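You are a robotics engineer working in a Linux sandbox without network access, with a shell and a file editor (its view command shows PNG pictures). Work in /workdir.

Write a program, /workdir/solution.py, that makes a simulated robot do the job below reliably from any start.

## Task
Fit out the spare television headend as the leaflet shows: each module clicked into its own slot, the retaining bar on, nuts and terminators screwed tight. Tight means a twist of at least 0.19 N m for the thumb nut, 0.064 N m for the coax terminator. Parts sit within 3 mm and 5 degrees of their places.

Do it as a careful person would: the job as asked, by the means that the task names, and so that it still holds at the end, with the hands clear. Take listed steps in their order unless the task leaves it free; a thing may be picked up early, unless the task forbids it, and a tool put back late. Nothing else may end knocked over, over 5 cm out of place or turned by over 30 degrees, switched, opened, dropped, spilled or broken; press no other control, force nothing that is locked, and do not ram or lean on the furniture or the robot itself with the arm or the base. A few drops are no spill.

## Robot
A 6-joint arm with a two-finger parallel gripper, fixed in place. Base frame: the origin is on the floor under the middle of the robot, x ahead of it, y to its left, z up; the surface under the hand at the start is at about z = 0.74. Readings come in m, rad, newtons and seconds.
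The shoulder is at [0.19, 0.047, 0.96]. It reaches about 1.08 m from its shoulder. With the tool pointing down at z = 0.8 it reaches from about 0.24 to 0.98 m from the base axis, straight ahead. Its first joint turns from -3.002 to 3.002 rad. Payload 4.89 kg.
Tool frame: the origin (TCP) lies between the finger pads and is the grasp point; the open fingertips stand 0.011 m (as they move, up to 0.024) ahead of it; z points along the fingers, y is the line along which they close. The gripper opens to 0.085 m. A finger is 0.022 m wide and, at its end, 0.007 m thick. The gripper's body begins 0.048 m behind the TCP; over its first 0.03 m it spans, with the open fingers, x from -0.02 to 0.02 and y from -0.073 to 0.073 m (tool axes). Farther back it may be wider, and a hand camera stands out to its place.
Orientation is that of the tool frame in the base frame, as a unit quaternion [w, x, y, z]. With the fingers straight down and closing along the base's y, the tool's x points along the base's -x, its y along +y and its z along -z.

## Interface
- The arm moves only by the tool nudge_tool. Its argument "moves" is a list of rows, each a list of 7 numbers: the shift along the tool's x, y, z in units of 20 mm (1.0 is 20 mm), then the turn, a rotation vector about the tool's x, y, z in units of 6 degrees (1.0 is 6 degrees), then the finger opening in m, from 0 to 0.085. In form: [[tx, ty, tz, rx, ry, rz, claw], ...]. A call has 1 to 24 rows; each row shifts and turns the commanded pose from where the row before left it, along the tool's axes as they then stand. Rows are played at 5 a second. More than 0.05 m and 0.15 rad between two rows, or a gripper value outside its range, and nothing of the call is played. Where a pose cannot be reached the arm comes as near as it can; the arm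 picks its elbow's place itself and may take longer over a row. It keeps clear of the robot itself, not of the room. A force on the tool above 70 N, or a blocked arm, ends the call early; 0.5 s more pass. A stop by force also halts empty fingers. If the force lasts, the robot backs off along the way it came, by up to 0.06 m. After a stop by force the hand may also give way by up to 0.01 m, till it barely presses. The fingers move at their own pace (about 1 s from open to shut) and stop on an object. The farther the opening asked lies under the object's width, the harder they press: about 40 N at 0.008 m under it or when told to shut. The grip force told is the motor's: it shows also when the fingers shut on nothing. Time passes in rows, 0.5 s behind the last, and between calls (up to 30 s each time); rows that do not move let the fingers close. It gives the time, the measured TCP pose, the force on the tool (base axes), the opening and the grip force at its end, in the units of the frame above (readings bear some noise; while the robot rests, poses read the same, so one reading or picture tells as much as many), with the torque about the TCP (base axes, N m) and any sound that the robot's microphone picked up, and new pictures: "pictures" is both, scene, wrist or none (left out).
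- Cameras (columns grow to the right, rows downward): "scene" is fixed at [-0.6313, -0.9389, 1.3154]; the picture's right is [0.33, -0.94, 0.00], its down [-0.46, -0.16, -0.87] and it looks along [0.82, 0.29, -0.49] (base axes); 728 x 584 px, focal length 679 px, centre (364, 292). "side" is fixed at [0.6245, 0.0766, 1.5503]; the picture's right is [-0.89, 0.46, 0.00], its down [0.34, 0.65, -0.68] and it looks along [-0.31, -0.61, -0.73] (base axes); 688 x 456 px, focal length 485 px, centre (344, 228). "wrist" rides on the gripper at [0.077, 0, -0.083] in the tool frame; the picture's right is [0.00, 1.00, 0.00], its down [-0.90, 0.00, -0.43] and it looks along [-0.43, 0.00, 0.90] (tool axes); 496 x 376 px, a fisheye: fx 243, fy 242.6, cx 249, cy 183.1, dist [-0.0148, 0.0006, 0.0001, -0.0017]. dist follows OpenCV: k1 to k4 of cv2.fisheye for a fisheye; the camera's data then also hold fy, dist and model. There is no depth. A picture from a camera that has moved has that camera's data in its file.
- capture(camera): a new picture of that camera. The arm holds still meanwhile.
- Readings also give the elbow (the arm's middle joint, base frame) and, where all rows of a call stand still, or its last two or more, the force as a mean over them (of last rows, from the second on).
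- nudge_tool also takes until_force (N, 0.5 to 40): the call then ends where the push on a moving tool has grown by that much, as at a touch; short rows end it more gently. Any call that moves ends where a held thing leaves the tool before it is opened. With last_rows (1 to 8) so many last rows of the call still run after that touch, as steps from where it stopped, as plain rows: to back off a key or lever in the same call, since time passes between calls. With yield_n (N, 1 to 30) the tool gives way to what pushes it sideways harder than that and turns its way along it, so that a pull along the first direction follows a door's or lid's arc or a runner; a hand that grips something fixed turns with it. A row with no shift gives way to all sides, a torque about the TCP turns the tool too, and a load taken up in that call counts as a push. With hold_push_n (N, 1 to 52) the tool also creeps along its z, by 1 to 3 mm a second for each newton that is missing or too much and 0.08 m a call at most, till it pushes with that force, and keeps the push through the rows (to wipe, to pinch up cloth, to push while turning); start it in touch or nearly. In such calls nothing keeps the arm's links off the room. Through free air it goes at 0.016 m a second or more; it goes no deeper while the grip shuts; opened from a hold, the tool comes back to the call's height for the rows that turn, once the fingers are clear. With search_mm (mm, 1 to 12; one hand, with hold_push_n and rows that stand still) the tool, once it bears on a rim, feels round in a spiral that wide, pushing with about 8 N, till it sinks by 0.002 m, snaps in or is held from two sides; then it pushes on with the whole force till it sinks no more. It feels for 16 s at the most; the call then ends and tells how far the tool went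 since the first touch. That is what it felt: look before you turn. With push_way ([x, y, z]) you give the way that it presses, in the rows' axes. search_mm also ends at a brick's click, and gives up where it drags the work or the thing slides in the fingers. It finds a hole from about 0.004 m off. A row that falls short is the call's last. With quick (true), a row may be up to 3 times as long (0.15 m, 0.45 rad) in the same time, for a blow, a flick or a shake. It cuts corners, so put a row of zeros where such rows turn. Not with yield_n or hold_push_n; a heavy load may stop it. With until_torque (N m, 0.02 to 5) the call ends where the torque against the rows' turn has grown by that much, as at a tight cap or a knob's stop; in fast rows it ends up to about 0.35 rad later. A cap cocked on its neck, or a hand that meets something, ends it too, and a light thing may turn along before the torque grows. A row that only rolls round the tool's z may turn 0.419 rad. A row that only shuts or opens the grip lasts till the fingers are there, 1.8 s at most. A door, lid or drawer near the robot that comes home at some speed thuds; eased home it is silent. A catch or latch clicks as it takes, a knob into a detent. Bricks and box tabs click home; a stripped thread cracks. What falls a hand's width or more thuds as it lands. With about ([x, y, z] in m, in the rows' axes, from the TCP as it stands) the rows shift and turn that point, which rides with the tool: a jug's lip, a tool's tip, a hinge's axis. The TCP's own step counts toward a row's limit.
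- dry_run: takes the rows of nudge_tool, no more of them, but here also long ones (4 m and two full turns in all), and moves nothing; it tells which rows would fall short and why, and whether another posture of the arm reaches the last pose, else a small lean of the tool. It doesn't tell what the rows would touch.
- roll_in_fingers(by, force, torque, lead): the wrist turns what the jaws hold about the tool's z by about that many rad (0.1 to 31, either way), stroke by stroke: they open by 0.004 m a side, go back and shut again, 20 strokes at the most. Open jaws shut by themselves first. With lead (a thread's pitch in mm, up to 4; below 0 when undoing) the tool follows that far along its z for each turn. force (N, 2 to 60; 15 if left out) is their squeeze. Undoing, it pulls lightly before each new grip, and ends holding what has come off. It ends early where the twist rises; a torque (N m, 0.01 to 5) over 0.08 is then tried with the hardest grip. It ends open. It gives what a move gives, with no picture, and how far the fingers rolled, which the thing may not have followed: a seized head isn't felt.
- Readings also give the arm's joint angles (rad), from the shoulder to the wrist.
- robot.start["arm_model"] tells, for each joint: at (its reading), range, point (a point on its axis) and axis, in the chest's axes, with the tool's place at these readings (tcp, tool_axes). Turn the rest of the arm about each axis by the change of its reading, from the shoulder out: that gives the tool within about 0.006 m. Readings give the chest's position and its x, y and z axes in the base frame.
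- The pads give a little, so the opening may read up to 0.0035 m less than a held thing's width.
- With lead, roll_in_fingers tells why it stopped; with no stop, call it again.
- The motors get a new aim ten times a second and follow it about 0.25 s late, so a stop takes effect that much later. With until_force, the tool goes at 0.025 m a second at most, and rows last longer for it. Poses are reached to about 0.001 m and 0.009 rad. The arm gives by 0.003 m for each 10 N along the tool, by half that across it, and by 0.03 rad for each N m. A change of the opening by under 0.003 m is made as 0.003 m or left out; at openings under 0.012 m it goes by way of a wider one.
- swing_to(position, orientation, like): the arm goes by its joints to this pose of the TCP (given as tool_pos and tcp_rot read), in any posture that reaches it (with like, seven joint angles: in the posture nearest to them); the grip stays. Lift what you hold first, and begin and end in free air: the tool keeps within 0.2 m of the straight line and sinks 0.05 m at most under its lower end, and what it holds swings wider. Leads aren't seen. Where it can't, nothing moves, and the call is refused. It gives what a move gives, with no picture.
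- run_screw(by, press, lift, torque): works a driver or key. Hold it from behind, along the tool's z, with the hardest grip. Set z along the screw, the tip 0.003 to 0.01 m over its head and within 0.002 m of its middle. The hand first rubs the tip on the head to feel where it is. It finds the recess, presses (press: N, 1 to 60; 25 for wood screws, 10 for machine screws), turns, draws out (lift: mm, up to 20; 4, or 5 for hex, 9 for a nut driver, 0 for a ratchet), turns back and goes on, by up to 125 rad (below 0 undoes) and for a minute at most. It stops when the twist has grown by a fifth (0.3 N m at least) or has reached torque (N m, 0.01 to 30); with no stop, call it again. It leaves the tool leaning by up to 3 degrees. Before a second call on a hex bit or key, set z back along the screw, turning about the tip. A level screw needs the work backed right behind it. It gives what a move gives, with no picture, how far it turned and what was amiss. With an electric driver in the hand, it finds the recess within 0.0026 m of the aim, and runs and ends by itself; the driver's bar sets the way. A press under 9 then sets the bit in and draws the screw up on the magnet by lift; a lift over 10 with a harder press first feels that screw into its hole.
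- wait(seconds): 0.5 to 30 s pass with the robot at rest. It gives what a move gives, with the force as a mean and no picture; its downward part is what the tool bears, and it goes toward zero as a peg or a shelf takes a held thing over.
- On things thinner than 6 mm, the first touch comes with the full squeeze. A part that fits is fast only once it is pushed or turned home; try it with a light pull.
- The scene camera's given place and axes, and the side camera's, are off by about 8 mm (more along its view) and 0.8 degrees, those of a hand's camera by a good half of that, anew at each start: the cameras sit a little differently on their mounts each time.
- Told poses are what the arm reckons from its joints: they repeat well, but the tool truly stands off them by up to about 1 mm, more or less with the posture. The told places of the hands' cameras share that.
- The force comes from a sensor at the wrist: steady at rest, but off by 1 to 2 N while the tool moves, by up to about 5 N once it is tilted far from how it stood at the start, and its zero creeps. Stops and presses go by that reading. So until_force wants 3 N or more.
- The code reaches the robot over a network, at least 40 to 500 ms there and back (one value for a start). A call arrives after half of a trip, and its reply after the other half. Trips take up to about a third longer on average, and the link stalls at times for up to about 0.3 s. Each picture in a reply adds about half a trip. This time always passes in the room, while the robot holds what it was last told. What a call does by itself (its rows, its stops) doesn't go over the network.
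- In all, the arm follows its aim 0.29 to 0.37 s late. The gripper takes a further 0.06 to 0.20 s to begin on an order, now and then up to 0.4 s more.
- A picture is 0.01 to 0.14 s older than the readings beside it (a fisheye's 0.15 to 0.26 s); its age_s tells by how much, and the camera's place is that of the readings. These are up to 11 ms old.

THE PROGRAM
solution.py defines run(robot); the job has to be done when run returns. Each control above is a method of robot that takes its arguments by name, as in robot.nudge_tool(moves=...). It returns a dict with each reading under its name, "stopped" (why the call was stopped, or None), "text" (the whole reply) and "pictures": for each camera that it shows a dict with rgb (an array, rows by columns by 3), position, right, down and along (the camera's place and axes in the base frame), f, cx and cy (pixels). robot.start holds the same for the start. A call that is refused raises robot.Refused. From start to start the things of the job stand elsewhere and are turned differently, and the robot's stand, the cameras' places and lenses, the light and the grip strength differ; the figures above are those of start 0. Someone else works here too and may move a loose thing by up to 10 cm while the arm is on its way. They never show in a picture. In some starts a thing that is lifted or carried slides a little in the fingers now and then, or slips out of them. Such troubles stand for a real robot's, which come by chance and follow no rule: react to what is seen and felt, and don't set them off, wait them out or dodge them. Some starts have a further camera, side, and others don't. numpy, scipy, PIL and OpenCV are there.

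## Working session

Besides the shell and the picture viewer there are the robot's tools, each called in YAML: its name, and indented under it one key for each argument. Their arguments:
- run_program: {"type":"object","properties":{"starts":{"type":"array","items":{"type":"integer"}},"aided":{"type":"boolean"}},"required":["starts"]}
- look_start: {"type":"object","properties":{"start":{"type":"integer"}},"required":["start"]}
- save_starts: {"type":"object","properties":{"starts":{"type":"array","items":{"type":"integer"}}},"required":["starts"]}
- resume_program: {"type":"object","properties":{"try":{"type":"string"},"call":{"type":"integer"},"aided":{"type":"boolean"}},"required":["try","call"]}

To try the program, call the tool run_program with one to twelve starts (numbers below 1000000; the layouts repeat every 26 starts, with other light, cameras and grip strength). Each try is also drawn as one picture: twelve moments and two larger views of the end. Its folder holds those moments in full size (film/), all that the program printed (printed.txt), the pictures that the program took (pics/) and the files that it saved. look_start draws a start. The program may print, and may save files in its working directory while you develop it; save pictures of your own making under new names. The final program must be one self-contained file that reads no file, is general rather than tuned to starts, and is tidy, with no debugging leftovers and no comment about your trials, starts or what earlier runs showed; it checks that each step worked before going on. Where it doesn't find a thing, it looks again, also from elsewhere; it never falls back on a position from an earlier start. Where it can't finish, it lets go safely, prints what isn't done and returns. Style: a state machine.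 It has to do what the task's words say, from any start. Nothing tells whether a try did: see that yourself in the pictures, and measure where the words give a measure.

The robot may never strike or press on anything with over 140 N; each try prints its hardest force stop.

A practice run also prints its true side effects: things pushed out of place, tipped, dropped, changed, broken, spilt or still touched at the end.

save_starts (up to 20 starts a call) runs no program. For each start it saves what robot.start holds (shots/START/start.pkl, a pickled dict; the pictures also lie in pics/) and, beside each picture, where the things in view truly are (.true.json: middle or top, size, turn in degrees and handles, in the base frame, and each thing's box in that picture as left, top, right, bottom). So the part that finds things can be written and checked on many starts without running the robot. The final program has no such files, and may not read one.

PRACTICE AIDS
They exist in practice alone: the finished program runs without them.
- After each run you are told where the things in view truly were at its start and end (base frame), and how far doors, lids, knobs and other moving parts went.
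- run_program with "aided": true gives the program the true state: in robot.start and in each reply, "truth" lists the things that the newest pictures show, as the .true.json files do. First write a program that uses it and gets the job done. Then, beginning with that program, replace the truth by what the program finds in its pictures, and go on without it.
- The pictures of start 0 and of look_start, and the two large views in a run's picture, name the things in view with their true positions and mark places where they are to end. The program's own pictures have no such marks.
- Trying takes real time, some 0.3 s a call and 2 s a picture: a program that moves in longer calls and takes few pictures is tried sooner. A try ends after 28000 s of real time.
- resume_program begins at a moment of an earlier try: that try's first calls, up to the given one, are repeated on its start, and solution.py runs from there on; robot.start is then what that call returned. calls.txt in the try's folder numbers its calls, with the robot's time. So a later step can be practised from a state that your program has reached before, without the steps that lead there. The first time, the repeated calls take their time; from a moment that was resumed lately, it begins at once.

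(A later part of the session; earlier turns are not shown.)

run_program:
  starts: [36,37,38,39,40,41]
  aided: true

```text
start 36: the program ran to its end; ended at 572 s after 226 calls; force stops 0; side effects: he chassis was pushed out of place; he cradle was pushed out of place; picture: runs/018_start36/film.png
truly, at the start (base frame, m): retaining bar middle [0.506, -0.088, 0.747], turned -79.0 degrees; power module middle [0.729, -0.566, 0.763], turned -62.0 degrees; fan module middle [0.783, -0.235, 0.758], turned 29.0 degrees; channel card middle [0.714, 0.232, 0.799], turned -102.0 degrees; channel card middle [0.597, 0.211, 0.799], turned -102.0 degrees; channel card middle [0.724, 0.277, 0.799], turned -102.0 degrees; channel card middle [0.626, 0.345, 0.799], turned -102.0 degrees; channel card middle [0.705, 0.187, 0.799], turned -102.0 degrees; channel card middle [0.617, 0.301, 0.799], turned -102.0 degrees; blank filler middle [0.768, 0.057, 0.752], turned 62.0 degrees; thumb nut middle [0.425, -0.196, 0.748], turned 127.0 degrees; thumb nut middle [0.724, -0.057, 0.748], turned 57.0 degrees; coax terminator middle [0.781, -0.343, 0.747], turned -108.0 degrees; coax terminator middle [0.373, -0.306, 0.747], turned 113.0 degrees; module stand middle [0.69, -0.397, 0.758], turned -90.0 degrees; headend chassis middle [0.62, -0.1, 0.799], turned -90.0 degrees
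truly, at the end (base frame, m): retaining bar middle [0.6, -0.185, 0.843], turned -94.0 degrees; power module middle [0.737, -0.584, 0.763], turned -72.0 degrees; fan module middle [0.783, -0.235, 0.758], turned 29.0 degrees; channel card middle [0.714, 0.232, 0.799], turned -102.0 degrees; channel card middle [0.597, 0.211, 0.799], turned -102.0 degrees; channel card middle [0.724, 0.277, 0.799], turned -102.0 degrees; channel card middle [0.626, 0.345, 0.799], turned -102.0 degrees; channel card middle [0.705, 0.187, 0.799], turned -102.0 degrees; channel card middle [0.617, 0.301, 0.799], turned -102.0 degrees; blank filler middle [0.768, 0.057, 0.752], turned 62.0 degrees; thumb nut middle [0.61, -0.035, 0.864], turned 48.0 degrees; thumb nut middle [0.847, -0.114, 0.752], turned -12.0 degrees; coax terminator middle [0.781, -0.343, 0.747], turned -108.0 degrees; coax terminator middle [0.373, -0.306, 0.747], turned 113.0 degrees; headend chassis middle [0.643, -0.212, 0.799], turned -94.0 degrees
left thumb nut: the arm fell short
left thumb nut: it slipped out of the fingers
left thumb nut: it is caught on something
left thumb nut: it is caught on something
left thumb nut: it is caught on something
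left thumb nut: it is caught on something
left thumb nut: it is caught on something
left thumb nut: it is caught on something
left thumb nut: it is caught on something
left thumb nut: it is caught on something
left thumb nut: it is caught on something
left thumb nut: it is caught on something
Not done: power module, orange card, blue card, white card, green card, purple card, yellow card, blank filler, fan module, left thumb nut, right thumb nut, front terminator, rear terminator

start 37: the program ran to its end; ended at 248 s after 65 calls; force stops 0; side effects: none; picture: runs/018_start37/film.png
truly, at the start (base frame, m): retaining bar middle [0.61, 0.409, 0.747], turned -43.0 degrees; power module middle [0.984, 0.133, 0.763], turned -84.0 degrees; fan module middle [0.773, 0.181, 0.758], turned -74.0 degrees; channel card middle [0.464, 0.654, 0.799], turned -43.0 degrees; channel card middle [0.423, 0.542, 0.799], turned -43.0 degrees; channel card middle [0.431, 0.685, 0.799], turned -43.0 degrees; channel card middle [0.322, 0.636, 0.799], turned -43.0 degrees; channel card middle [0.498, 0.622, 0.799], turned -43.0 degrees; channel card middle [0.356, 0.604, 0.799], turned -43.0 degrees; blank filler middle [0.274, 0.711, 0.752], turned 105.0 degrees; thumb nut middle [0.63, 0.246, 0.748], turned 85.0 degrees; thumb nut middle [0.681, 0.272, 0.748], turned 157.0 degrees; coax terminator middle [1.076, 0.209, 0.747], turned 32.0 degrees; coax terminator middle [0.726, 0.064, 0.747], turned -113.0 degrees
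truly, at the end (base frame, m): retaining bar middle [0.61, 0.409, 0.747], turned -43.0 degrees; power module middle [0.984, 0.133, 0.763], turned -84.0 degrees; fan module middle [0.773, 0.181, 0.758], turned -74.0 degrees; channel card middle [0.464, 0.654, 0.799], turned -43.0 degrees; channel card middle [0.423, 0.542, 0.799], turned -43.0 degrees; channel card middle [0.431, 0.685, 0.799], turned -43.0 degrees; channel card middle [0.322, 0.636, 0.799], turned -43.0 degrees; channel card middle [0.498, 0.622, 0.799], turned -43.0 degrees; channel card middle [0.356, 0.604, 0.799], turned -43.0 degrees; blank filler middle [0.274, 0.711, 0.752], turned 105.0 degrees; thumb nut middle [0.63, 0.246, 0.748], turned 85.0 degrees; thumb nut middle [0.681, 0.272, 0.748], turned 157.0 degrees; coax terminator middle [1.076, 0.209, 0.747], turned 32.0 degrees; coax terminator middle [0.726, 0.064, 0.747], turned -113.0 degrees; headend chassis middle [0.686, 0.474, 0.799], turned -45.0 degrees; card stand middle [0.412, 0.63, 0.758], turned -43.0 degrees
retaining bar: the hand cannot get at it
retaining bar: the hand cannot get at it
retaining bar: the hand cannot get at it
retaining bar: the hand cannot get at it
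retaining bar: the hand cannot get at it
retaining bar: the hand cannot get at it
retaining bar: the hand cannot get at it
retaining bar: the hand cannot get at it
retaining bar: the hand cannot get at it
retaining bar: the hand cannot get at it
retaining bar: the hand cannot get at it
retaining bar: the hand cannot get at it
Not done: power module, orange card, blue card, white card, green card, purple card, yellow card, blank filler, fan module, retaining bar, left thumb nut, right thumb nut, front terminator, rear terminator

start 38: the program ran to its end; ended at 1663 s after 334 calls; force stops 0; side effects: none; picture: runs/018_start38/film.png
truly, at the start (base frame, m): retaining bar middle [0.512, -0.361, 0.747], turned 90.0 degrees; power module middle [0.821, -0.607, 0.763], turned 167.0 degrees; fan module middle [0.827, -0.374, 0.758], turned 35.0 degrees; channel card middle [0.732, 0.006, 0.799], turned -90.0 degrees; channel card middle [0.622, -0.041, 0.799], turned -90.0 degrees; channel card middle [0.731, 0.052, 0.799], turned -90.0 degrees; channel card middle [0.621, 0.097, 0.799], turned -90.0 degrees; channel card middle [0.732, -0.04, 0.799], turned -90.0 degrees; channel card middle [0.621, 0.051, 0.799], turned -90.0 degrees; blank filler middle [0.763, -0.115, 0.752], turned -19.0 degrees; thumb nut middle [0.553, -0.589, 0.748], turned 117.0 degrees; thumb nut middle [0.483, -0.596, 0.748], turned 101.0 degrees; coax terminator middle [0.706, -0.422, 0.747], turned 48.0 degrees; coax terminator middle [0.423, -0.717, 0.747], turned -94.0 degrees; card stand middle [0.678, 0.028, 0.758], turned -90.0 degrees; headend chassis middle [0.62, -0.3, 0.799], turned -90.0 degrees
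truly, at the end (base frame, m): retaining bar middle [0.577, -0.253, 0.843], turned -88.0 degrees; power module middle [0.821, -0.607, 0.763], turned 167.0 degrees; fan module middle [0.827, -0.374, 0.758], turned 35.0 degrees; channel card middle [0.732, 0.006, 0.799], turned -90.0 degrees; channel card middle [0.622, -0.041, 0.799], turned -90.0 degrees; channel card middle [0.731, 0.052, 0.799], turned -90.0 degrees; channel card middle [0.621, 0.097, 0.799], turned -90.0 degrees; channel card middle [0.732, -0.04, 0.799], turned -90.0 degrees; channel card middle [0.621, 0.051, 0.799], turned -90.0 degrees; blank filler middle [0.763, -0.115, 0.752], turned -19.0 degrees; thumb nut middle [0.584, -0.404, 0.858], turned -81.0 degrees; thumb nut middle [0.57, -0.105, 0.858], turned 160.0 degrees; coax terminator middle [0.614, -0.444, 0.845], turned -75.0 degrees; coax terminator middle [0.656, -0.442, 0.845], turned 145.0 degrees; headend chassis middle [0.622, -0.278, 0.799], turned -87.0 degrees; module stand middle [0.69, -0.597, 0.758], turned -90.0 degrees
right thumb nut: it did not find its thread
right thumb nut: it did not find its thread
right thumb nut: it did not find its thread
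right thumb nut: it did not find its thread
right thumb nut: it did not come tight
front terminator: the fingers did not close on it
rear terminator: its thread did not catch
rear terminator: it met no thread
Not done: power module, orange card, blue card, white card, green card, purple card, yellow card, blank filler, fan module

start 39: the program ran to its end; ended at 1204 s after 226 calls; force stops 0; side effects: none; picture: runs/018_start39/film.png
truly, at the start (base frame, m): retaining bar middle [0.224, -0.51, 0.747], turned 55.0 degrees; power module middle [0.061, -0.979, 0.763], turned -7.0 degrees; fan module middle [-0.009, -0.811, 0.758], turned -114.0 degrees; channel card middle [0.595, -0.371, 0.799], turned -123.0 degrees; channel card middle [0.478, -0.35, 0.799], turned -123.0 degrees; channel card middle [0.62, -0.332, 0.799], turned -123.0 degrees; channel card middle [0.552, -0.234, 0.799], turned -123.0 degrees; channel card middle [0.571, -0.41, 0.799], turned -123.0 degrees; channel card middle [0.528, -0.273, 0.799], turned -123.0 degrees; blank filler middle [0.52, -0.638, 0.752], turned 138.0 degrees; thumb nut middle [0.117, -0.755, 0.748], turned -100.0 degrees; thumb nut middle [0.395, -0.69, 0.748], turned 135.0 degrees; coax terminator middle [0.24, -0.962, 0.747], turned -54.0 degrees; coax terminator middle [0.384, -0.85, 0.747], turned 34.0 degrees; headend chassis middle [0.332, -0.615, 0.799], turned -135.0 degrees; module stand middle [0.172, -0.875, 0.758], turned -135.0 degrees
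truly, at the end (base frame, m): retaining bar middle [0.318, -0.566, 0.843], turned 45.0 degrees; power module middle [0.061, -0.979, 0.763], turned -7.0 degrees; fan module middle [-0.009, -0.811, 0.758], turned -114.0 degrees; channel card middle [0.595, -0.371, 0.799], turned -123.0 degrees; channel card middle [0.478, -0.35, 0.799], turned -123.0 degrees; channel card middle [0.62, -0.332, 0.799], turned -123.0 degrees; channel card middle [0.552, -0.234, 0.799], turned -123.0 degrees; channel card middle [0.571, -0.41, 0.799], turned -123.0 degrees; channel card middle [0.528, -0.273, 0.799], turned -123.0 degrees; blank filler middle [0.52, -0.638, 0.752], turned 138.0 degrees; thumb nut middle [0.214, -0.672, 0.858], turned -138.0 degrees; thumb nut middle [0.425, -0.46, 0.858], turned 21.0 degrees; coax terminator middle [0.233, -0.751, 0.845], turned 104.0 degrees; coax terminator middle [0.204, -0.721, 0.845], turned -143.0 degrees; headend chassis middle [0.332, -0.615, 0.799], turned -135.0 degrees; module stand middle [0.172, -0.875, 0.758], turned -135.0 degrees
chassis: the arm fell short
Not done: power module, orange card, blue card, white card, green card, purple card, yellow card, blank filler, fan module

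start 40: the program ran to its end; ended at 623 s after 245 calls; force stops 0; side effects: he cradle was pushed out of place; he chassis was pushed out of place; picture: runs/018_start40/film.png
truly, at the start (base frame, m): retaining bar middle [0.595, -0.057, 0.747], turned -97.0 degrees; power module middle [0.866, -0.563, 0.763], turned 121.0 degrees; fan module middle [0.722, -0.481, 0.758], turned -129.0 degrees; channel card middle [0.885, 0.213, 0.799], turned -86.0 degrees; channel card middle [0.778, 0.16, 0.799], turned -86.0 degrees; channel card middle [0.882, 0.259, 0.799], turned -86.0 degrees; channel card middle [0.769, 0.297, 0.799], turned -86.0 degrees; channel card middle [0.888, 0.167, 0.799], turned -86.0 degrees; channel card middle [0.772, 0.252, 0.799], turned -86.0 degrees; blank filler middle [0.628, 0.213, 0.752], turned -107.0 degrees; thumb nut middle [0.547, -0.385, 0.748], turned -84.0 degrees; thumb nut middle [0.624, -0.295, 0.748], turned -142.0 degrees; coax terminator middle [0.9, -0.252, 0.747], turned -125.0 degrees; coax terminator middle [0.544, -0.537, 0.747], turned -14.0 degrees; headend chassis middle [0.77, -0.1, 0.799], turned -90.0 degrees
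truly, at the end (base frame, m): retaining bar middle [0.805, -0.185, 0.843], turned -113.0 degrees; power module middle [0.876, -0.595, 0.763], turned 118.0 degrees; fan module middle [0.722, -0.481, 0.758], turned -129.0 degrees; channel card middle [0.885, 0.213, 0.799], turned -86.0 degrees; channel card middle [0.778, 0.16, 0.799], turned -86.0 degrees; channel card middle [0.882, 0.259, 0.799], turned -86.0 degrees; channel card middle [0.769, 0.297, 0.799], turned -86.0 degrees; channel card middle [0.888, 0.167, 0.799], turned -86.0 degrees; channel card middle [0.772, 0.252, 0.799], turned -86.0 degrees; blank filler middle [0.628, 0.213, 0.752], turned -107.0 degrees; thumb nut middle [0.547, -0.385, 0.748], turned -84.0 degrees; thumb nut middle [0.865, -0.048, 0.864], turned 35.0 degrees; coax terminator middle [0.9, -0.252, 0.747], turned -125.0 degrees; coax terminator middle [0.544, -0.537, 0.747], turned -14.0 degrees; headend chassis middle [0.835, -0.226, 0.799], turned -114.0 degrees; leaflet middle [1.106, -0.221, 0.873], turned -97.0 degrees
retaining bar: the fingers did not close on it
retaining bar: it is not where it was
left thumb nut: the arm fell short
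left thumb nut: it slipped out of the fingers
left thumb nut: it is caught on something
left thumb nut: it is caught on something
left thumb nut: it is caught on something
left thumb nut: it is caught on something
left thumb nut: it is caught on something
left thumb nut: it is caught on something
left thumb nut: it is caught on something
left thumb nut: it is caught on something
left thumb nut: it is caught on something
left thumb nut: it is caught on something
Not done: power module, orange card, blue card, white card, green card, purple card, yellow card, blank filler, fan module, left thumb nut, right thumb nut, front terminator, rear terminator

start 41: the program ran to its end; ended at 754 s after 257 calls; force stops 0; side effects: he chassis was pushed out of place; he cradle was pushed out of place; picture: runs/018_start41/film.png
truly, at the start (base frame, m): retaining bar middle [0.373, 0.306, 0.747], turned 121.0 degrees; power module middle [0.606, 0.058, 0.763], turned -7.0 degrees; fan module middle [0.892, 0.316, 0.758], turned 116.0 degrees; channel card middle [0.398, 0.695, 0.799], turned -29.0 degrees; channel card middle [0.385, 0.576, 0.799], turned -29.0 degrees; channel card middle [0.358, 0.717, 0.799], turned -29.0 degrees; channel card middle [0.264, 0.644, 0.799], turned -29.0 degrees; channel card middle [0.438, 0.672, 0.799], turned -29.0 degrees; channel card middle [0.304, 0.621, 0.799], turned -29.0 degrees; blank filler middle [0.375, 0.363, 0.76], turned 31.0 degrees; thumb nut middle [0.951, -0.028, 0.748], turned -125.0 degrees; thumb nut middle [0.83, 0.073, 0.748], turned 96.0 degrees; coax terminator middle [0.726, 0.191, 0.747], turned 143.0 degrees; coax terminator middle [0.756, 0.059, 0.747], turned 99.0 degrees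; card stand middle [0.352, 0.66, 0.758], turned -29.0 degrees
truly, at the end (base frame, m): retaining bar middle [0.626, 0.306, 0.843], turned -50.0 degrees; power module middle [0.606, 0.058, 0.763], turned -7.0 degrees; fan module middle [0.892, 0.316, 0.758], turned 116.0 degrees; channel card middle [0.398, 0.695, 0.799], turned -29.0 degrees; channel card middle [0.385, 0.576, 0.799], turned -29.0 degrees; channel card middle [0.358, 0.717, 0.799], turned -29.0 degrees; channel card middle [0.264, 0.644, 0.799], turned -29.0 degrees; channel card middle [0.438, 0.672, 0.799], turned -29.0 degrees; channel card middle [0.304, 0.621, 0.799], turned -29.0 degrees; blank filler middle [0.4, 0.379, 0.752], turned -151.0 degrees; thumb nut middle [0.951, -0.028, 0.748], turned -125.0 degrees; thumb nut middle [0.53, 0.419, 0.864], turned 40.0 degrees; coax terminator middle [0.783, 0.138, 0.747], turned 28.0 degrees; coax terminator middle [0.756, 0.059, 0.747], turned 99.0 degrees; headend chassis middle [0.677, 0.314, 0.799], turned -50.0 degrees
retaining bar: it did not go over the studs
left thumb nut: the arm fell short
left thumb nut: it slipped out of the fingers
left thumb nut: it is caught on something
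left thumb nut: it is caught on something
left thumb nut: it is caught on something
left thumb nut: it is caught on something
left thumb nut: it is caught on something
left thumb nut: it is caught on something
left thumb nut: it is caught on something
left thumb nut: it is caught on something
left thumb nut: it is caught on something
left thumb nut: it is caught on something
Not done: power module, orange card, blue card, white card, green card, purple card, yellow card, blank filler, fan module, left thumb nut, right thumb nut, front terminator, rear terminator
```

```bash
cd /workdir && ls && wc -l src/* && cat dev/cfg.json | head -c 400; echo; ls runs | tail -20; cat dev/b.sh
```

```text
dev
pics
runs
shots
solution.py
src
start0
      0 src/__pycache__
    161 src/a_geom.py
    157 src/b_shape.py
    100 src/c_models.py
    121 src/d_space.py
    156 src/e_view.py
    108 src/f1_edges.py
    108 src/f2_kinds.py
    118 src/f3_search.py
    345 src/f4_scene.py
    173 src/g_arm.py
    129 src/h_plan.py
      6 src/head.txt
    483 src/i_job.py
     42 src/tracing.py
   2207 total

014_start9
015_start26
015_start27
015_start28
015_start29
015_start30
015_start31
015_start32
015_start33
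015_start34
015_start35
016_start27
016_start29
017_start27
018_start36
018_start37
018_start38
018_start39
018_start40
018_start41
#!/bin/bash
# b.sh run from-pattern lines : brief notes
grep -v '^   view' /workdir/runs/$1/notes.txt | grep -Ev "^   c[0-9]+ .* o[0-9.]+ *$" | sed -n "/$2/,\$p" | grep -Ev "^> (plan|approach|grasp|lift|carry|choose|back_off|plan_again|tick_off) " | sed "s/ cpu.*//; s/stopped in row [0-9]*: \(.\{22\}\)[^{]*/STOP \1/; s/ w[0-9]*\$//; s/ t[0-9.]* n[0-9]* / /; s/ r\[[-0-9,]*\]//; s/'until_force': /uf/; s/{'roll'.*)}/ROLL/; s/the force on the tool //" | head -${3:-50} | cut -c1-${W:-170}wc: src/__pycache__: Is a directory
```

```bash
cd /workdir && cat src/i_job.py
```

```text
from g_arm import *  # BUILD-DROP

# --------------------------------------------------------------------------------------------
# The job, as a state machine: each state is a method that returns the next one
# --------------------------------------------------------------------------------------------
PATIENCE = 12  # setbacks that are borne for one part
SQUEEZE = 0.010  # the fingers are asked to close by this much more than a part's width
SURVEY = [(-0.42, -0.18), (-0.42, 0.12), (-0.14, 0.15), (0.14, 0.15), (0.42, 0.12), (0.42, -0.18), (0.14, -0.2), (-0.14, -0.2)]
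CLOSE_UPS = [(-0.1, (0.5, 0, -1), 0), (-0.08, (0, 0, -1), 90), (0, (0, 0.55, -1), 90),  # where along the chassis, which way, and the roll
             (0.12, (0, 0.3, -1), 90), (0.1, (-0.5, 0, -1), 180), (0.1, (0, -0.1, -1), -90)]
RETRIES = [(0, 0), (0, 0), (1.5, 0), (0, 0), (-1.5, 0), (0, 2), (0, 0), (0, -2), (3, 0), (-3, 0)]  # mm, along and across the chassis


class Job:
    def __init__(self, robot):
        self.robot = robot
        self.arm, self.scene = Arm(robot), Scene()
        self.pilot = Pilot(self.arm, self.scene)
        self.part = self.scene.chassis  # the thing in work
        self.views = []  # the newest views of it
        self.last_seen = None  # where to look for it first, once it is lost
        self.move = None
        self.held = None  # its pose in the tool's frame, while it is in the fingers
        self.target = None  # the tool's pose that puts it in its place
        self.refuge = None  # the pose to which the hand backs off after a setback
        self.tries = 0
        self.rechecked = set()  # what has been measured anew since the last step or setback
        self.to_go = 0.0  # how far a cap has still to be screwed down

    def run(self):
        state = self.find_chassis
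        while state is not None:
            trace_state(self, state)  # BUILD-DROP
            try:
                state = state()
            except (Setback, self.robot.Refused) as trouble:
                state = self.after(trouble)

    # ---- finding the things ----

    def find_chassis(self):
        scene, pilot, chassis = self.scene, self.pilot, self.scene.chassis
        floor = grid(shift(z=scene.table), 1.1, 1.1)
        floor = floor[:, floor[0, :, 0] > -0.4]
        views = [self.arm.look()]
        self.arm.camera.balance(views)
        chassis.pose = None
        bearing = np.arctan2(self.arm.tool[1, 3], self.arm.tool[0, 3])
        for turn in np.radians([0, 40, -40, 80, -80, 120, -120]):
            for cloud, odds in itertools.islice(patches_of_colour(chassis.kind, [Sighting(views[-1], "red frame")], floor, 0.06), 2):
                near = pilot.look_round(odds @ cloud, 0.4, 3)
                fit = scene.find(chassis, near, floor)
                if fit.merit > 0.5:
                    chassis.pose, self.views = fit.pose, near
                    return self.survey
            views += pilot.look_at(apply(rot_z(bearing + turn), (0.65, 0, scene.table)), 0.5)
            self.arm.camera.balance(views)
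        raise Setback("the chassis is not in sight")

    def look_over_table(self):
        scene = self.scene
        return [view for xy in SURVEY for view in self.pilot.look_at(apply(scene.chassis.pose, (*xy, 0)), 0.42)]

    def survey(self):
        scene, chassis = self.scene, self.scene.chassis
        views = self.views + self.look_over_table()
        self.arm.camera.balance(views)
        scene.square_up(views, mount_spread=(1, 1, 1, 0.2, 0.2, 0.2))
        if not scene.calibrate(views, 1):
            raise Setback("the chassis does not fit its pictures")
        scene.map_table(views)
        for x, way, roll in CLOSE_UPS:
            views += self.pilot.look_at(apply(chassis.pose, (x, 0, PLATE * MM)), 0.22, chassis.pose[:3, :3] @ way, yaw_of(chassis.pose) + roll * DEG)
        self.views = views
        return self.feel_height

    def feel_height(self):
        """Touches the chassis's plate, since the pictures leave its height in doubt."""
        arm, scene = self.arm, self.scene
        over = scene.chassis.pose @ shift(0.135, 0.012, PLATE * MM + finger_reach(0) + 0.07)
        self.refuge = self.pilot.reach(*self.handiest([over @ rot_z(turn) @ DOWN for turn in (np.pi / 2, -np.pi / 2)]), opening=0.0)
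        if not (arm.line(shift(z=-0.06) @ self.refuge, step=0.005, until_force=5) and arm.touch(shift(z=-0.082) @ self.refuge, 3)):
            raise Setback("its plate is not at the height that the pictures show")
        scene.table = arm.tool[2, 3] - finger_reach(0) - PLATE * MM
        arm.line(self.refuge)
        self.refuge = None
        if not scene.calibrate(self.views, 0.01):
            raise Setback("the chassis does not fit its pictures")
        return self.take_stock

    def take_stock(self):
        scene, views = self.scene, self.views
        scene.seek(scene.module_stand, views, scene.floor, 0.4)
        if scene.seek(scene.card_stand, views, scene.floor, 0.35):
            above = self.pilot.look_round(scene.card_stand.centre + 0.05 * UP, 0.26, 3)
            scene.find_cards(above)
            views = views + above
        for part in scene.parts:
            if part.pose is None:
                scene.seek(part, views, scene.floor)
        scene.map_clutter(views)
        return self.choose

    def find_stand_again(self):
        """A card is not where it stood, so the stand may have been moved with all its cards."""
        scene, stand = self.scene, self.scene.card_stand
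        self.rechecked.add(stand)
        views = self.pilot.look_round(self.last_seen if stand.pose is None else stand.centre + 0.05 * UP, 0.33, 3)
        before = {card: card.pose for card in scene.parts if scene.in_stand(card)}
        for card in before:
            card.pose = None
        if scene.seek(stand, views, grid(shift(*self.last_seen[:2], scene.table), 0.25, 0.25), 0.35):
            scene.find_cards(views)
        for card, T in before.items():
            card.pose = T if card.pose is None else card.pose
        return self.inspect

    def choose(self):
        self.part = next((part for part in self.scene.parts if not part.done), None)
        self.last_seen, self.tries, self.rechecked = None, 0, set()
        if self.part is None:
            self.part = self.scene.chassis
            return self.review
        return self.search if self.part.pose is None else self.inspect

    def search(self):
        """Looks for the part where it was lost, and then all over the table."""
        scene, part = self.scene, self.part
        part.pose = None
        if self.last_seen is not None:
            spot = np.r_[self.last_seen[:2], scene.table]
            views = self.pilot.look_round(spot + 0.05 * UP, 0.28, 3)
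            scene.refresh(spot, views, part)
            if scene.seek_near(part, views, spot):
                return self.inspect
        views = self.look_over_table()
        scene.refresh(None, views, part)
        if scene.seek(part, views, scene.floor) or scene.seek(part, views, scene.floor, tossed=True):
            return self.inspect
        self.last_seen = self.scene.seat(part)[:3, 3] if self.last_seen is None else self.last_seen + scene.rng.normal(size=3) * 0.1
        raise Setback("it is not in sight")

    def inspect(self):
        """Measures the part from close by."""
        scene, part = self.scene, self.part
        self.last_seen = part.centre
        self.views = self.pilot.look_round(part.centre, max(0.18, 1.6 * part.shape.radius), 2, part)
        in_stand = scene.in_stand(part)
        found = scene.follow(part, self.views)
        moved = np.linalg.norm(part.centre - self.last_seen)
        if in_stand and (moved > 0.008 or not found) and scene.card_stand not in self.rechecked:
            return self.find_stand_again
        if not found:
            return self.search
        if moved > 0.02:
            scene.refresh(self.last_seen, self.views, part)
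            raise Setback("it is not where it was")
        if part.kind.round:
            axis = part.pose[:3, 2]
            for way in (-1, 1) * int(abs(axis[2]) < 0.7):
                self.views += self.pilot.look_at(part.centre, 0.17, way * axis - 0.9 * UP, subject=part)
            if not scene.orient(part, self.views):
                raise Setback("its ends are not in sight")
        scene.polish(part, self.views)
        return self.plan

    # ---- picking up and carrying ----

    def plan(self):
        part = self.part
        if self.scene.is_placed(part):
            return self.press if part.is_module else self.take_to_screw if part.thread else self.tick_off
        self.move = Planner(self.scene, self.arm.kin, part).from_rest()
        if self.move is None:
            raise Setback("the hand cannot get at it")
        return self.approach

    def approach(self):
        """Goes to the part and makes sure that it is still there."""
        part, move = self.part, self.move
        self.pilot.reach(move.tool @ shift(z=-STAND_OFF), opening=move.grasp.gape)
        held, view = inv(move.tool) @ part.pose, self.arm.look()
        if not self.scene.confirm(part, view):
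            raise Setback("it is not where it was")
        self.scene.polish(part, [*self.views, view])
        self.move = move._replace(tool=part.pose @ inv(held))
        return self.grasp

    def grasp(self):
        arm, move = self.arm, self.move
        self.refuge = arm.aim
        arm.line(move.tool @ shift(z=-0.045))
        if not arm.line(move.tool, step=0.004, until_force=6, still=2):
            if self.scene.in_stand(self.part):  # its handle may be at the other end
                self.part.pose = self.part.pose @ rot_z(np.pi)
            raise Setback("the fingers met something")
        miss = inv(arm.tool) @ move.tool
        arm.grip(move.grasp.width - SQUEEZE)
        if not -4.5 * MM < arm.opening - move.grasp.width < 2.5 * MM:
            arm.grip(move.grasp.gape)
            raise Setback("the fingers did not close on it")
        self.hold(pose(miss[:3, 3] * (1, 0, 1), rotvec_of(miss) * (0, 1, 0)) @ inv(move.tool) @ self.part.pose)
        return self.lift

    def hold(self, held):
        self.held, self.part.pose = held, None
        self.arm.held_width, self.pilot.load = self.arm.opening, load_of(self.part, held)

    def forget_load(self):
        self.held = self.arm.held_width = self.pilot.load = None

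    def release(self):
        """Opens the fingers and draws them back."""
        arm = self.arm
        self.part.pose = arm.tool @ self.held
        self.forget_load()
        arm.grip(self.move.grasp.gape)
        self.refuge = arm.aim @ shift(z=-STAND_OFF)
        if not arm.line(self.refuge, step=0.008):
            raise Setback("the hand was stopped on leaving it")
        self.refuge = None

    def lift(self):
        arm, start = self.arm, self.arm.aim
        self.refuge = None
        if not arm.line(shift(z=self.move.lift) @ start, step=0.005, until_force=15):
            arm.touch(start, 5)
            self.release()
            raise Setback("it is caught on something")
        return self.carry

    def goal(self):
        return self.scene.chassis.pose @ self.move.target if self.move.to_seat else self.move.target

    def carry(self):
        """Takes the part over its place, and measures it in the fingers."""
        arm, part, move = self.arm, self.part, self.move
        over = shift(z=part.hover if move.to_seat else LIFT) @ self.goal() @ inv(self.held)
        if move.to_seat and over[2, 2] > -0.95:  # a leaning hand's load hides what is under it
            back = -unit(over[:3, 0] * (1, 1, 0))
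            if self.pilot.travel((shift(*(far * back + 0.02 * UP)) @ over for far in (0.13, 0.09)), pictures="wrist") is not None:
                if self.sight_chassis(arm.look()) is None:
                    return self.find_chassis_again
        self.refuge = self.pilot.reach(over, pictures="wrist")
        view = arm.look()
        expected = self.held
        self.hold(self.scene.in_fingers(part, view, expected))
        if gap(self.held, expected)[1] > 10 * DEG and not part.kind.round:
            raise Setback("it has swung in the fingers")
        if not move.to_seat:
            self.target = move.target @ inv(self.held)
            return self.put_down
        chassis = self.sight_chassis(view)
        if chassis is None:
            return self.find_chassis_again
        along, across = RETRIES[self.tries % len(RETRIES)]
        self.target = chassis @ shift(along * MM, across * MM) @ move.target @ inv(self.held)
        self.tries += 1
        return self.insert if part.is_module else self.start_thread if part.thread else self.lay_bar

    def sight_chassis(self, view):
        T = self.scene.sight_chassis(view, [(self.part.shape, view.tool @ self.held)])
        return self.scene.chassis.pose if T is None and self.scene.chassis in self.rechecked else T

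    def find_chassis_again(self):
        scene, chassis = self.scene, self.scene.chassis
        self.refuge = None
        views = self.pilot.look_round(chassis.centre, 0.33, 3)
        if not scene.follow(chassis, views):
            raise Setback("the chassis is not in sight")
        scene.square_up(views)
        scene.polish(chassis, views)
        scene.put_chassis(chassis.pose)
        self.rechecked.add(chassis)
        return self.plan_again

    def plan_again(self):
        """Finds a way on for the part in the fingers; after many tries it is put down to be taken anew."""
        set_down = self.tries > 0 and self.tries % 3 == 0 or self.part.setbacks % 5 == 4
        self.move = Planner(self.scene, self.arm.kin, self.part).from_hand(self.move.grasp, self.held, set_down) or self.move
        return self.carry

    def height(self):
        """How far the held part stands over its target."""
        return (self.arm.tool @ self.held)[2, 3] - (self.target @ self.held)[2, 3]

    def lower(self, height, force):
        """Goes down until the part is this far over its target. Tells whether it got there untouched."""
        return self.arm.line(shift(z=height) @ self.target, step=0.004, until_force=force, still=2)

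    def put_down(self):
        if self.lower(0.006, 4):
            self.arm.touch(shift(z=-0.012) @ self.target, 3)
        self.release()
        self.part.moves += 1
        if self.part.moves % 4 == 0:
            raise Setback("it has been taken anew many times")
        return self.inspect

    # ---- modules ----

    def insert(self):
        """Eases the module into the mouth of its slot, and pushes it down its guides as far as the fingers have room."""
        arm, space = self.arm, self.pilot.space()
        depth = next((h for h in (0.002, 0.007) if space.room(shift(z=h) @ self.target, arm.opening) > 0), LET_GO)
        arm.line(shift(z=self.part.hover) @ self.target)
        arm.heard = ""
        if self.lower(0.082, 6) and not arm.touch(shift(z=0.062) @ self.target, 7):
            self.lower(depth, 20)
        if self.height() > 0.025:
            raise Setback("it did not go into its slot")
        rise = self.height()
        self.release()
        self.part.pose = shift(z=rise) @ self.scene.seat(self.part)
        return self.press

    def press(self):
        """Pushes a module home with the tips of the shut fingers."""
        arm, part, seat = self.arm, self.part, self.scene.seat(self.part)
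        home = seat @ shift(0, HANDLE_Y * MM, HANDLE_TOP * MM + finger_reach(0))
        rise = part.pose[2, 3] - seat[2, 3] + 0.015
        self.refuge = self.pilot.reach(*self.handiest([home @ shift(z=rise) @ rot_z(k * np.pi / 2) @ DOWN for k in range(4)]), opening=0.0)
        for force in (25, 38):
            if arm.line(shift(z=-rise - 0.022) @ self.refuge, step=0.003, until_force=force, still=2):
                raise Setback("it is not in its slot")
            height = arm.tool[2, 3] - home[2, 3]
            note(f"  press {height * 1e3:.1f} {arm.heard}")  # BUILD-DROP
            arm.line(self.refuge)
            if "snap" in arm.heard and height < 2 * MM:
                return self.tick_off
        if height > 0.8 * MM:
            raise Setback("it did not click home")
        return self.tick_off

    def handiest(self, goals):
        """Those of the goals that the arm can take, the nearest first."""
        solved = [(self.arm.kin.solve(T), T) for T in goals]
        return [T for _, T in sorted(((np.abs(q - self.arm.q).max(), T) for q, T in solved if q is not None), key=lambda pair: pair[0])]

    # ---- the bar ----

    def feel_for_hole(self):
        down = self.arm.tool[:3, :3].T @ -UP
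        self.arm.play([], still=6, hold_push_n=8, search_mm=4, push_way=down.tolist())

    def lay_bar(self):
        arm = self.arm
        arm.line(shift(z=self.part.hover) @ self.target)
        for _ in range(3):
            arm.touch(shift(z=-0.004) @ self.target, 4)
            if self.height() < 0.008:
                self.release()
                return self.inspect
            self.feel_for_hole()
            self.target = shift(z=-self.height()) @ arm.tool
        raise Setback("it did not go over the studs")

    # ---- nuts and terminators ----

    def start_thread(self):
        """Sets the cap on its stud or port."""
        arm, part = self.arm, self.part
        length = part.thread.top * MM - part.seat[2, 3]
        arm.line(shift(z=part.hover) @ self.target)
        if not arm.touch(self.target, 3):
            raise Setback("it met no thread")
        if self.height() > length - 1.5 * MM:
            self.feel_for_hole()
        note(f"  on thread {self.height() * 1e3:.1f} of {length * 1e3:.1f}")  # BUILD-DROP
        if self.height() > length - 1 * MM or np.linalg.norm((arm.tool - self.target)[:2, 3]) > 5 * MM:
            raise Setback("it did not find its thread")
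        return self.catch_thread

    def catch_thread(self):
        """Turns the cap under a light push, without letting go. Its thread has caught if a light pull does not lift it."""
        arm = self.arm
        note(f"  pull before {arm.touch(shift(z=0.004) @ arm.tool, 3)} {self.height() * 1e3:.1f}")  # BUILD-DROP
        arm.touch(self.target, 3)  # BUILD-DROP
        for turn in np.clip(-0.7 - arm.q[5], -1.5, 0), 3.2:
            axis = shift(*apply(arm.tool @ self.held, self.part.shape.centre))
            turns = np.linspace(0, turn, int(abs(turn) / 0.14) + 2)[1:]
            arm.play([axis @ rot_z(-angle) @ inv(axis) @ arm.tool for angle in turns], hold_push_n=6)
        self.to_go = self.height()
        if not arm.touch(shift(z=0.005) @ arm.tool, 3):
            raise Setback("its thread did not catch")
        note(f"  caught {self.to_go * 1e3:.1f} {self.height() * 1e3:.1f}")  # BUILD-DROP
        arm.line(shift(z=self.to_go - self.height()) @ arm.tool)
        return self.screw

    def take_to_screw(self):
        """Takes hold of a cap that sits on its thread already."""
        arm, part, grasp = self.arm, self.part, self.part.kind.grasps[0]
        seat = self.scene.seat(part)
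        there = shift(*(part.centre - apply(seat, part.shape.centre))) @ seat
        over = self.handiest([shift(z=0.03) @ there @ turn @ grasp.tool for turn in part.kind.turns])
        self.refuge = self.pilot.reach(*over, opening=grasp.gape)
        self.move = Move(grasp, None, 0, part.seat, True)
        if not arm.line(shift(z=-0.03) @ self.refuge, step=0.004, until_force=6, still=2):
            raise Setback("the fingers met something")
        self.held = inv(arm.tool) @ there
        self.target = seat @ inv(self.held)
        self.to_go = self.height()
        return self.screw

    def screw(self):
        """Rolls the cap down its thread until the twist rises, which has to be near the thread's end."""
        arm, part = self.arm, self.part
        self.forget_load()
        part.pose = self.scene.seat(part)
        self.refuge = shift(z=0.04) @ arm.tool
        while self.to_go > -0.005:
            self.to_go -= arm.roll(part.thread) / (2 * np.pi) * part.thread.pitch * MM
            note(f"  screw {self.to_go * 1e3:.1f} hand {(arm.tool - self.target)[2, 3] * 1e3:.1f} off {((arm.tool - self.target)[:2, 3] * 1e3).round(1)} tilt {np.arccos(-arm.tool[2, 2]) / DEG:.1f}")  # BUILD-DROP
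            if arm.stopped:
                break
            arm.line(frame((*arm.tool[:2, 3], self.target[2, 3] + max(self.to_go, 0)), arm.tool[:3, 1], -UP), still=2)
        tight = "rose to the torque" in arm.stopped
        arm.grip(self.move.grasp.gape)
        arm.line(shift(z=0.04) @ arm.tool, step=0.008)
        self.refuge = None
        if not tight or self.to_go > 0.003:
            raise Setback("it did not come tight")
        return self.tick_off

    # ---- the end of a step, and of the job ----

    def tick_off(self):
        self.part.done, self.part.pose, self.refuge = True, self.scene.seat(self.part), None
        return self.choose

    def review(self):
        """Looks at the finished headend from above, with the hand well clear of it."""
        scene = self.scene
        views = self.pilot.look_round(scene.chassis.centre + 0.04 * UP, 0.28, 3)
        for part in scene.parts:
            fit = scene.refine(part, [part.pose], [scene.sighting(part, view) for view in views], (2, 2, 2, 1, 1, 1))
            trace_fit("review", part, fit, views, scene)  # BUILD-DROP
        return self.finish

    def finish(self):
        left = [part.name for part in self.scene.parts if not part.done]
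        print("Not done: " + ", ".join(left) if left else "The headend is fitted out.")
        return None

    # ---- setbacks ----

    def after(self, trouble):
        part = self.part
        print(f"{part.name}: {trouble}")
        note(f"!! {part.name}: {trouble}")  # BUILD-DROP
        part.setbacks += 1
        self.rechecked = set()
        if isinstance(trouble, Dropped):
            self.last_seen = apply(self.arm.tool @ self.held, part.shape.centre)
            self.forget_load()
            self.arm.claw = min(self.move.grasp.gape, 0.085)
        return self.back_off if part.setbacks < PATIENCE + 3 else self.finish

    def back_off(self):
        refuge, self.refuge = self.refuge, None
        self.arm.line(shift(z=0.02) @ self.arm.aim if refuge is None else refuge, step=0.008, until_force=25)
        if self.part.setbacks >= PATIENCE:
            return self.give_up
        if self.part is self.scene.chassis:
            return self.find_chassis
        if self.held is not None:
            return self.plan_again
        return self.search if self.part.pose is None else self.inspect

    def give_up(self):
        """Puts down what the hand holds, and leaves the hand clear."""
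        if self.held is not None:
            self.move = Planner(self.scene, self.arm.kin, self.part).from_hand(self.move.grasp, self.held, True) or self.move
            self.target = self.goal() @ inv(self.held)
            self.pilot.reach(shift(z=LIFT) @ self.target, until_force=15)
            self.arm.touch(shift(z=-0.012) @ self.target, 3)
            self.release()
        self.pilot.travel(shift(z=rise) @ self.arm.aim for rise in (0.15, 0.08, 0.04))
        return self.finish


def run(robot):
    Job(robot).run()
```

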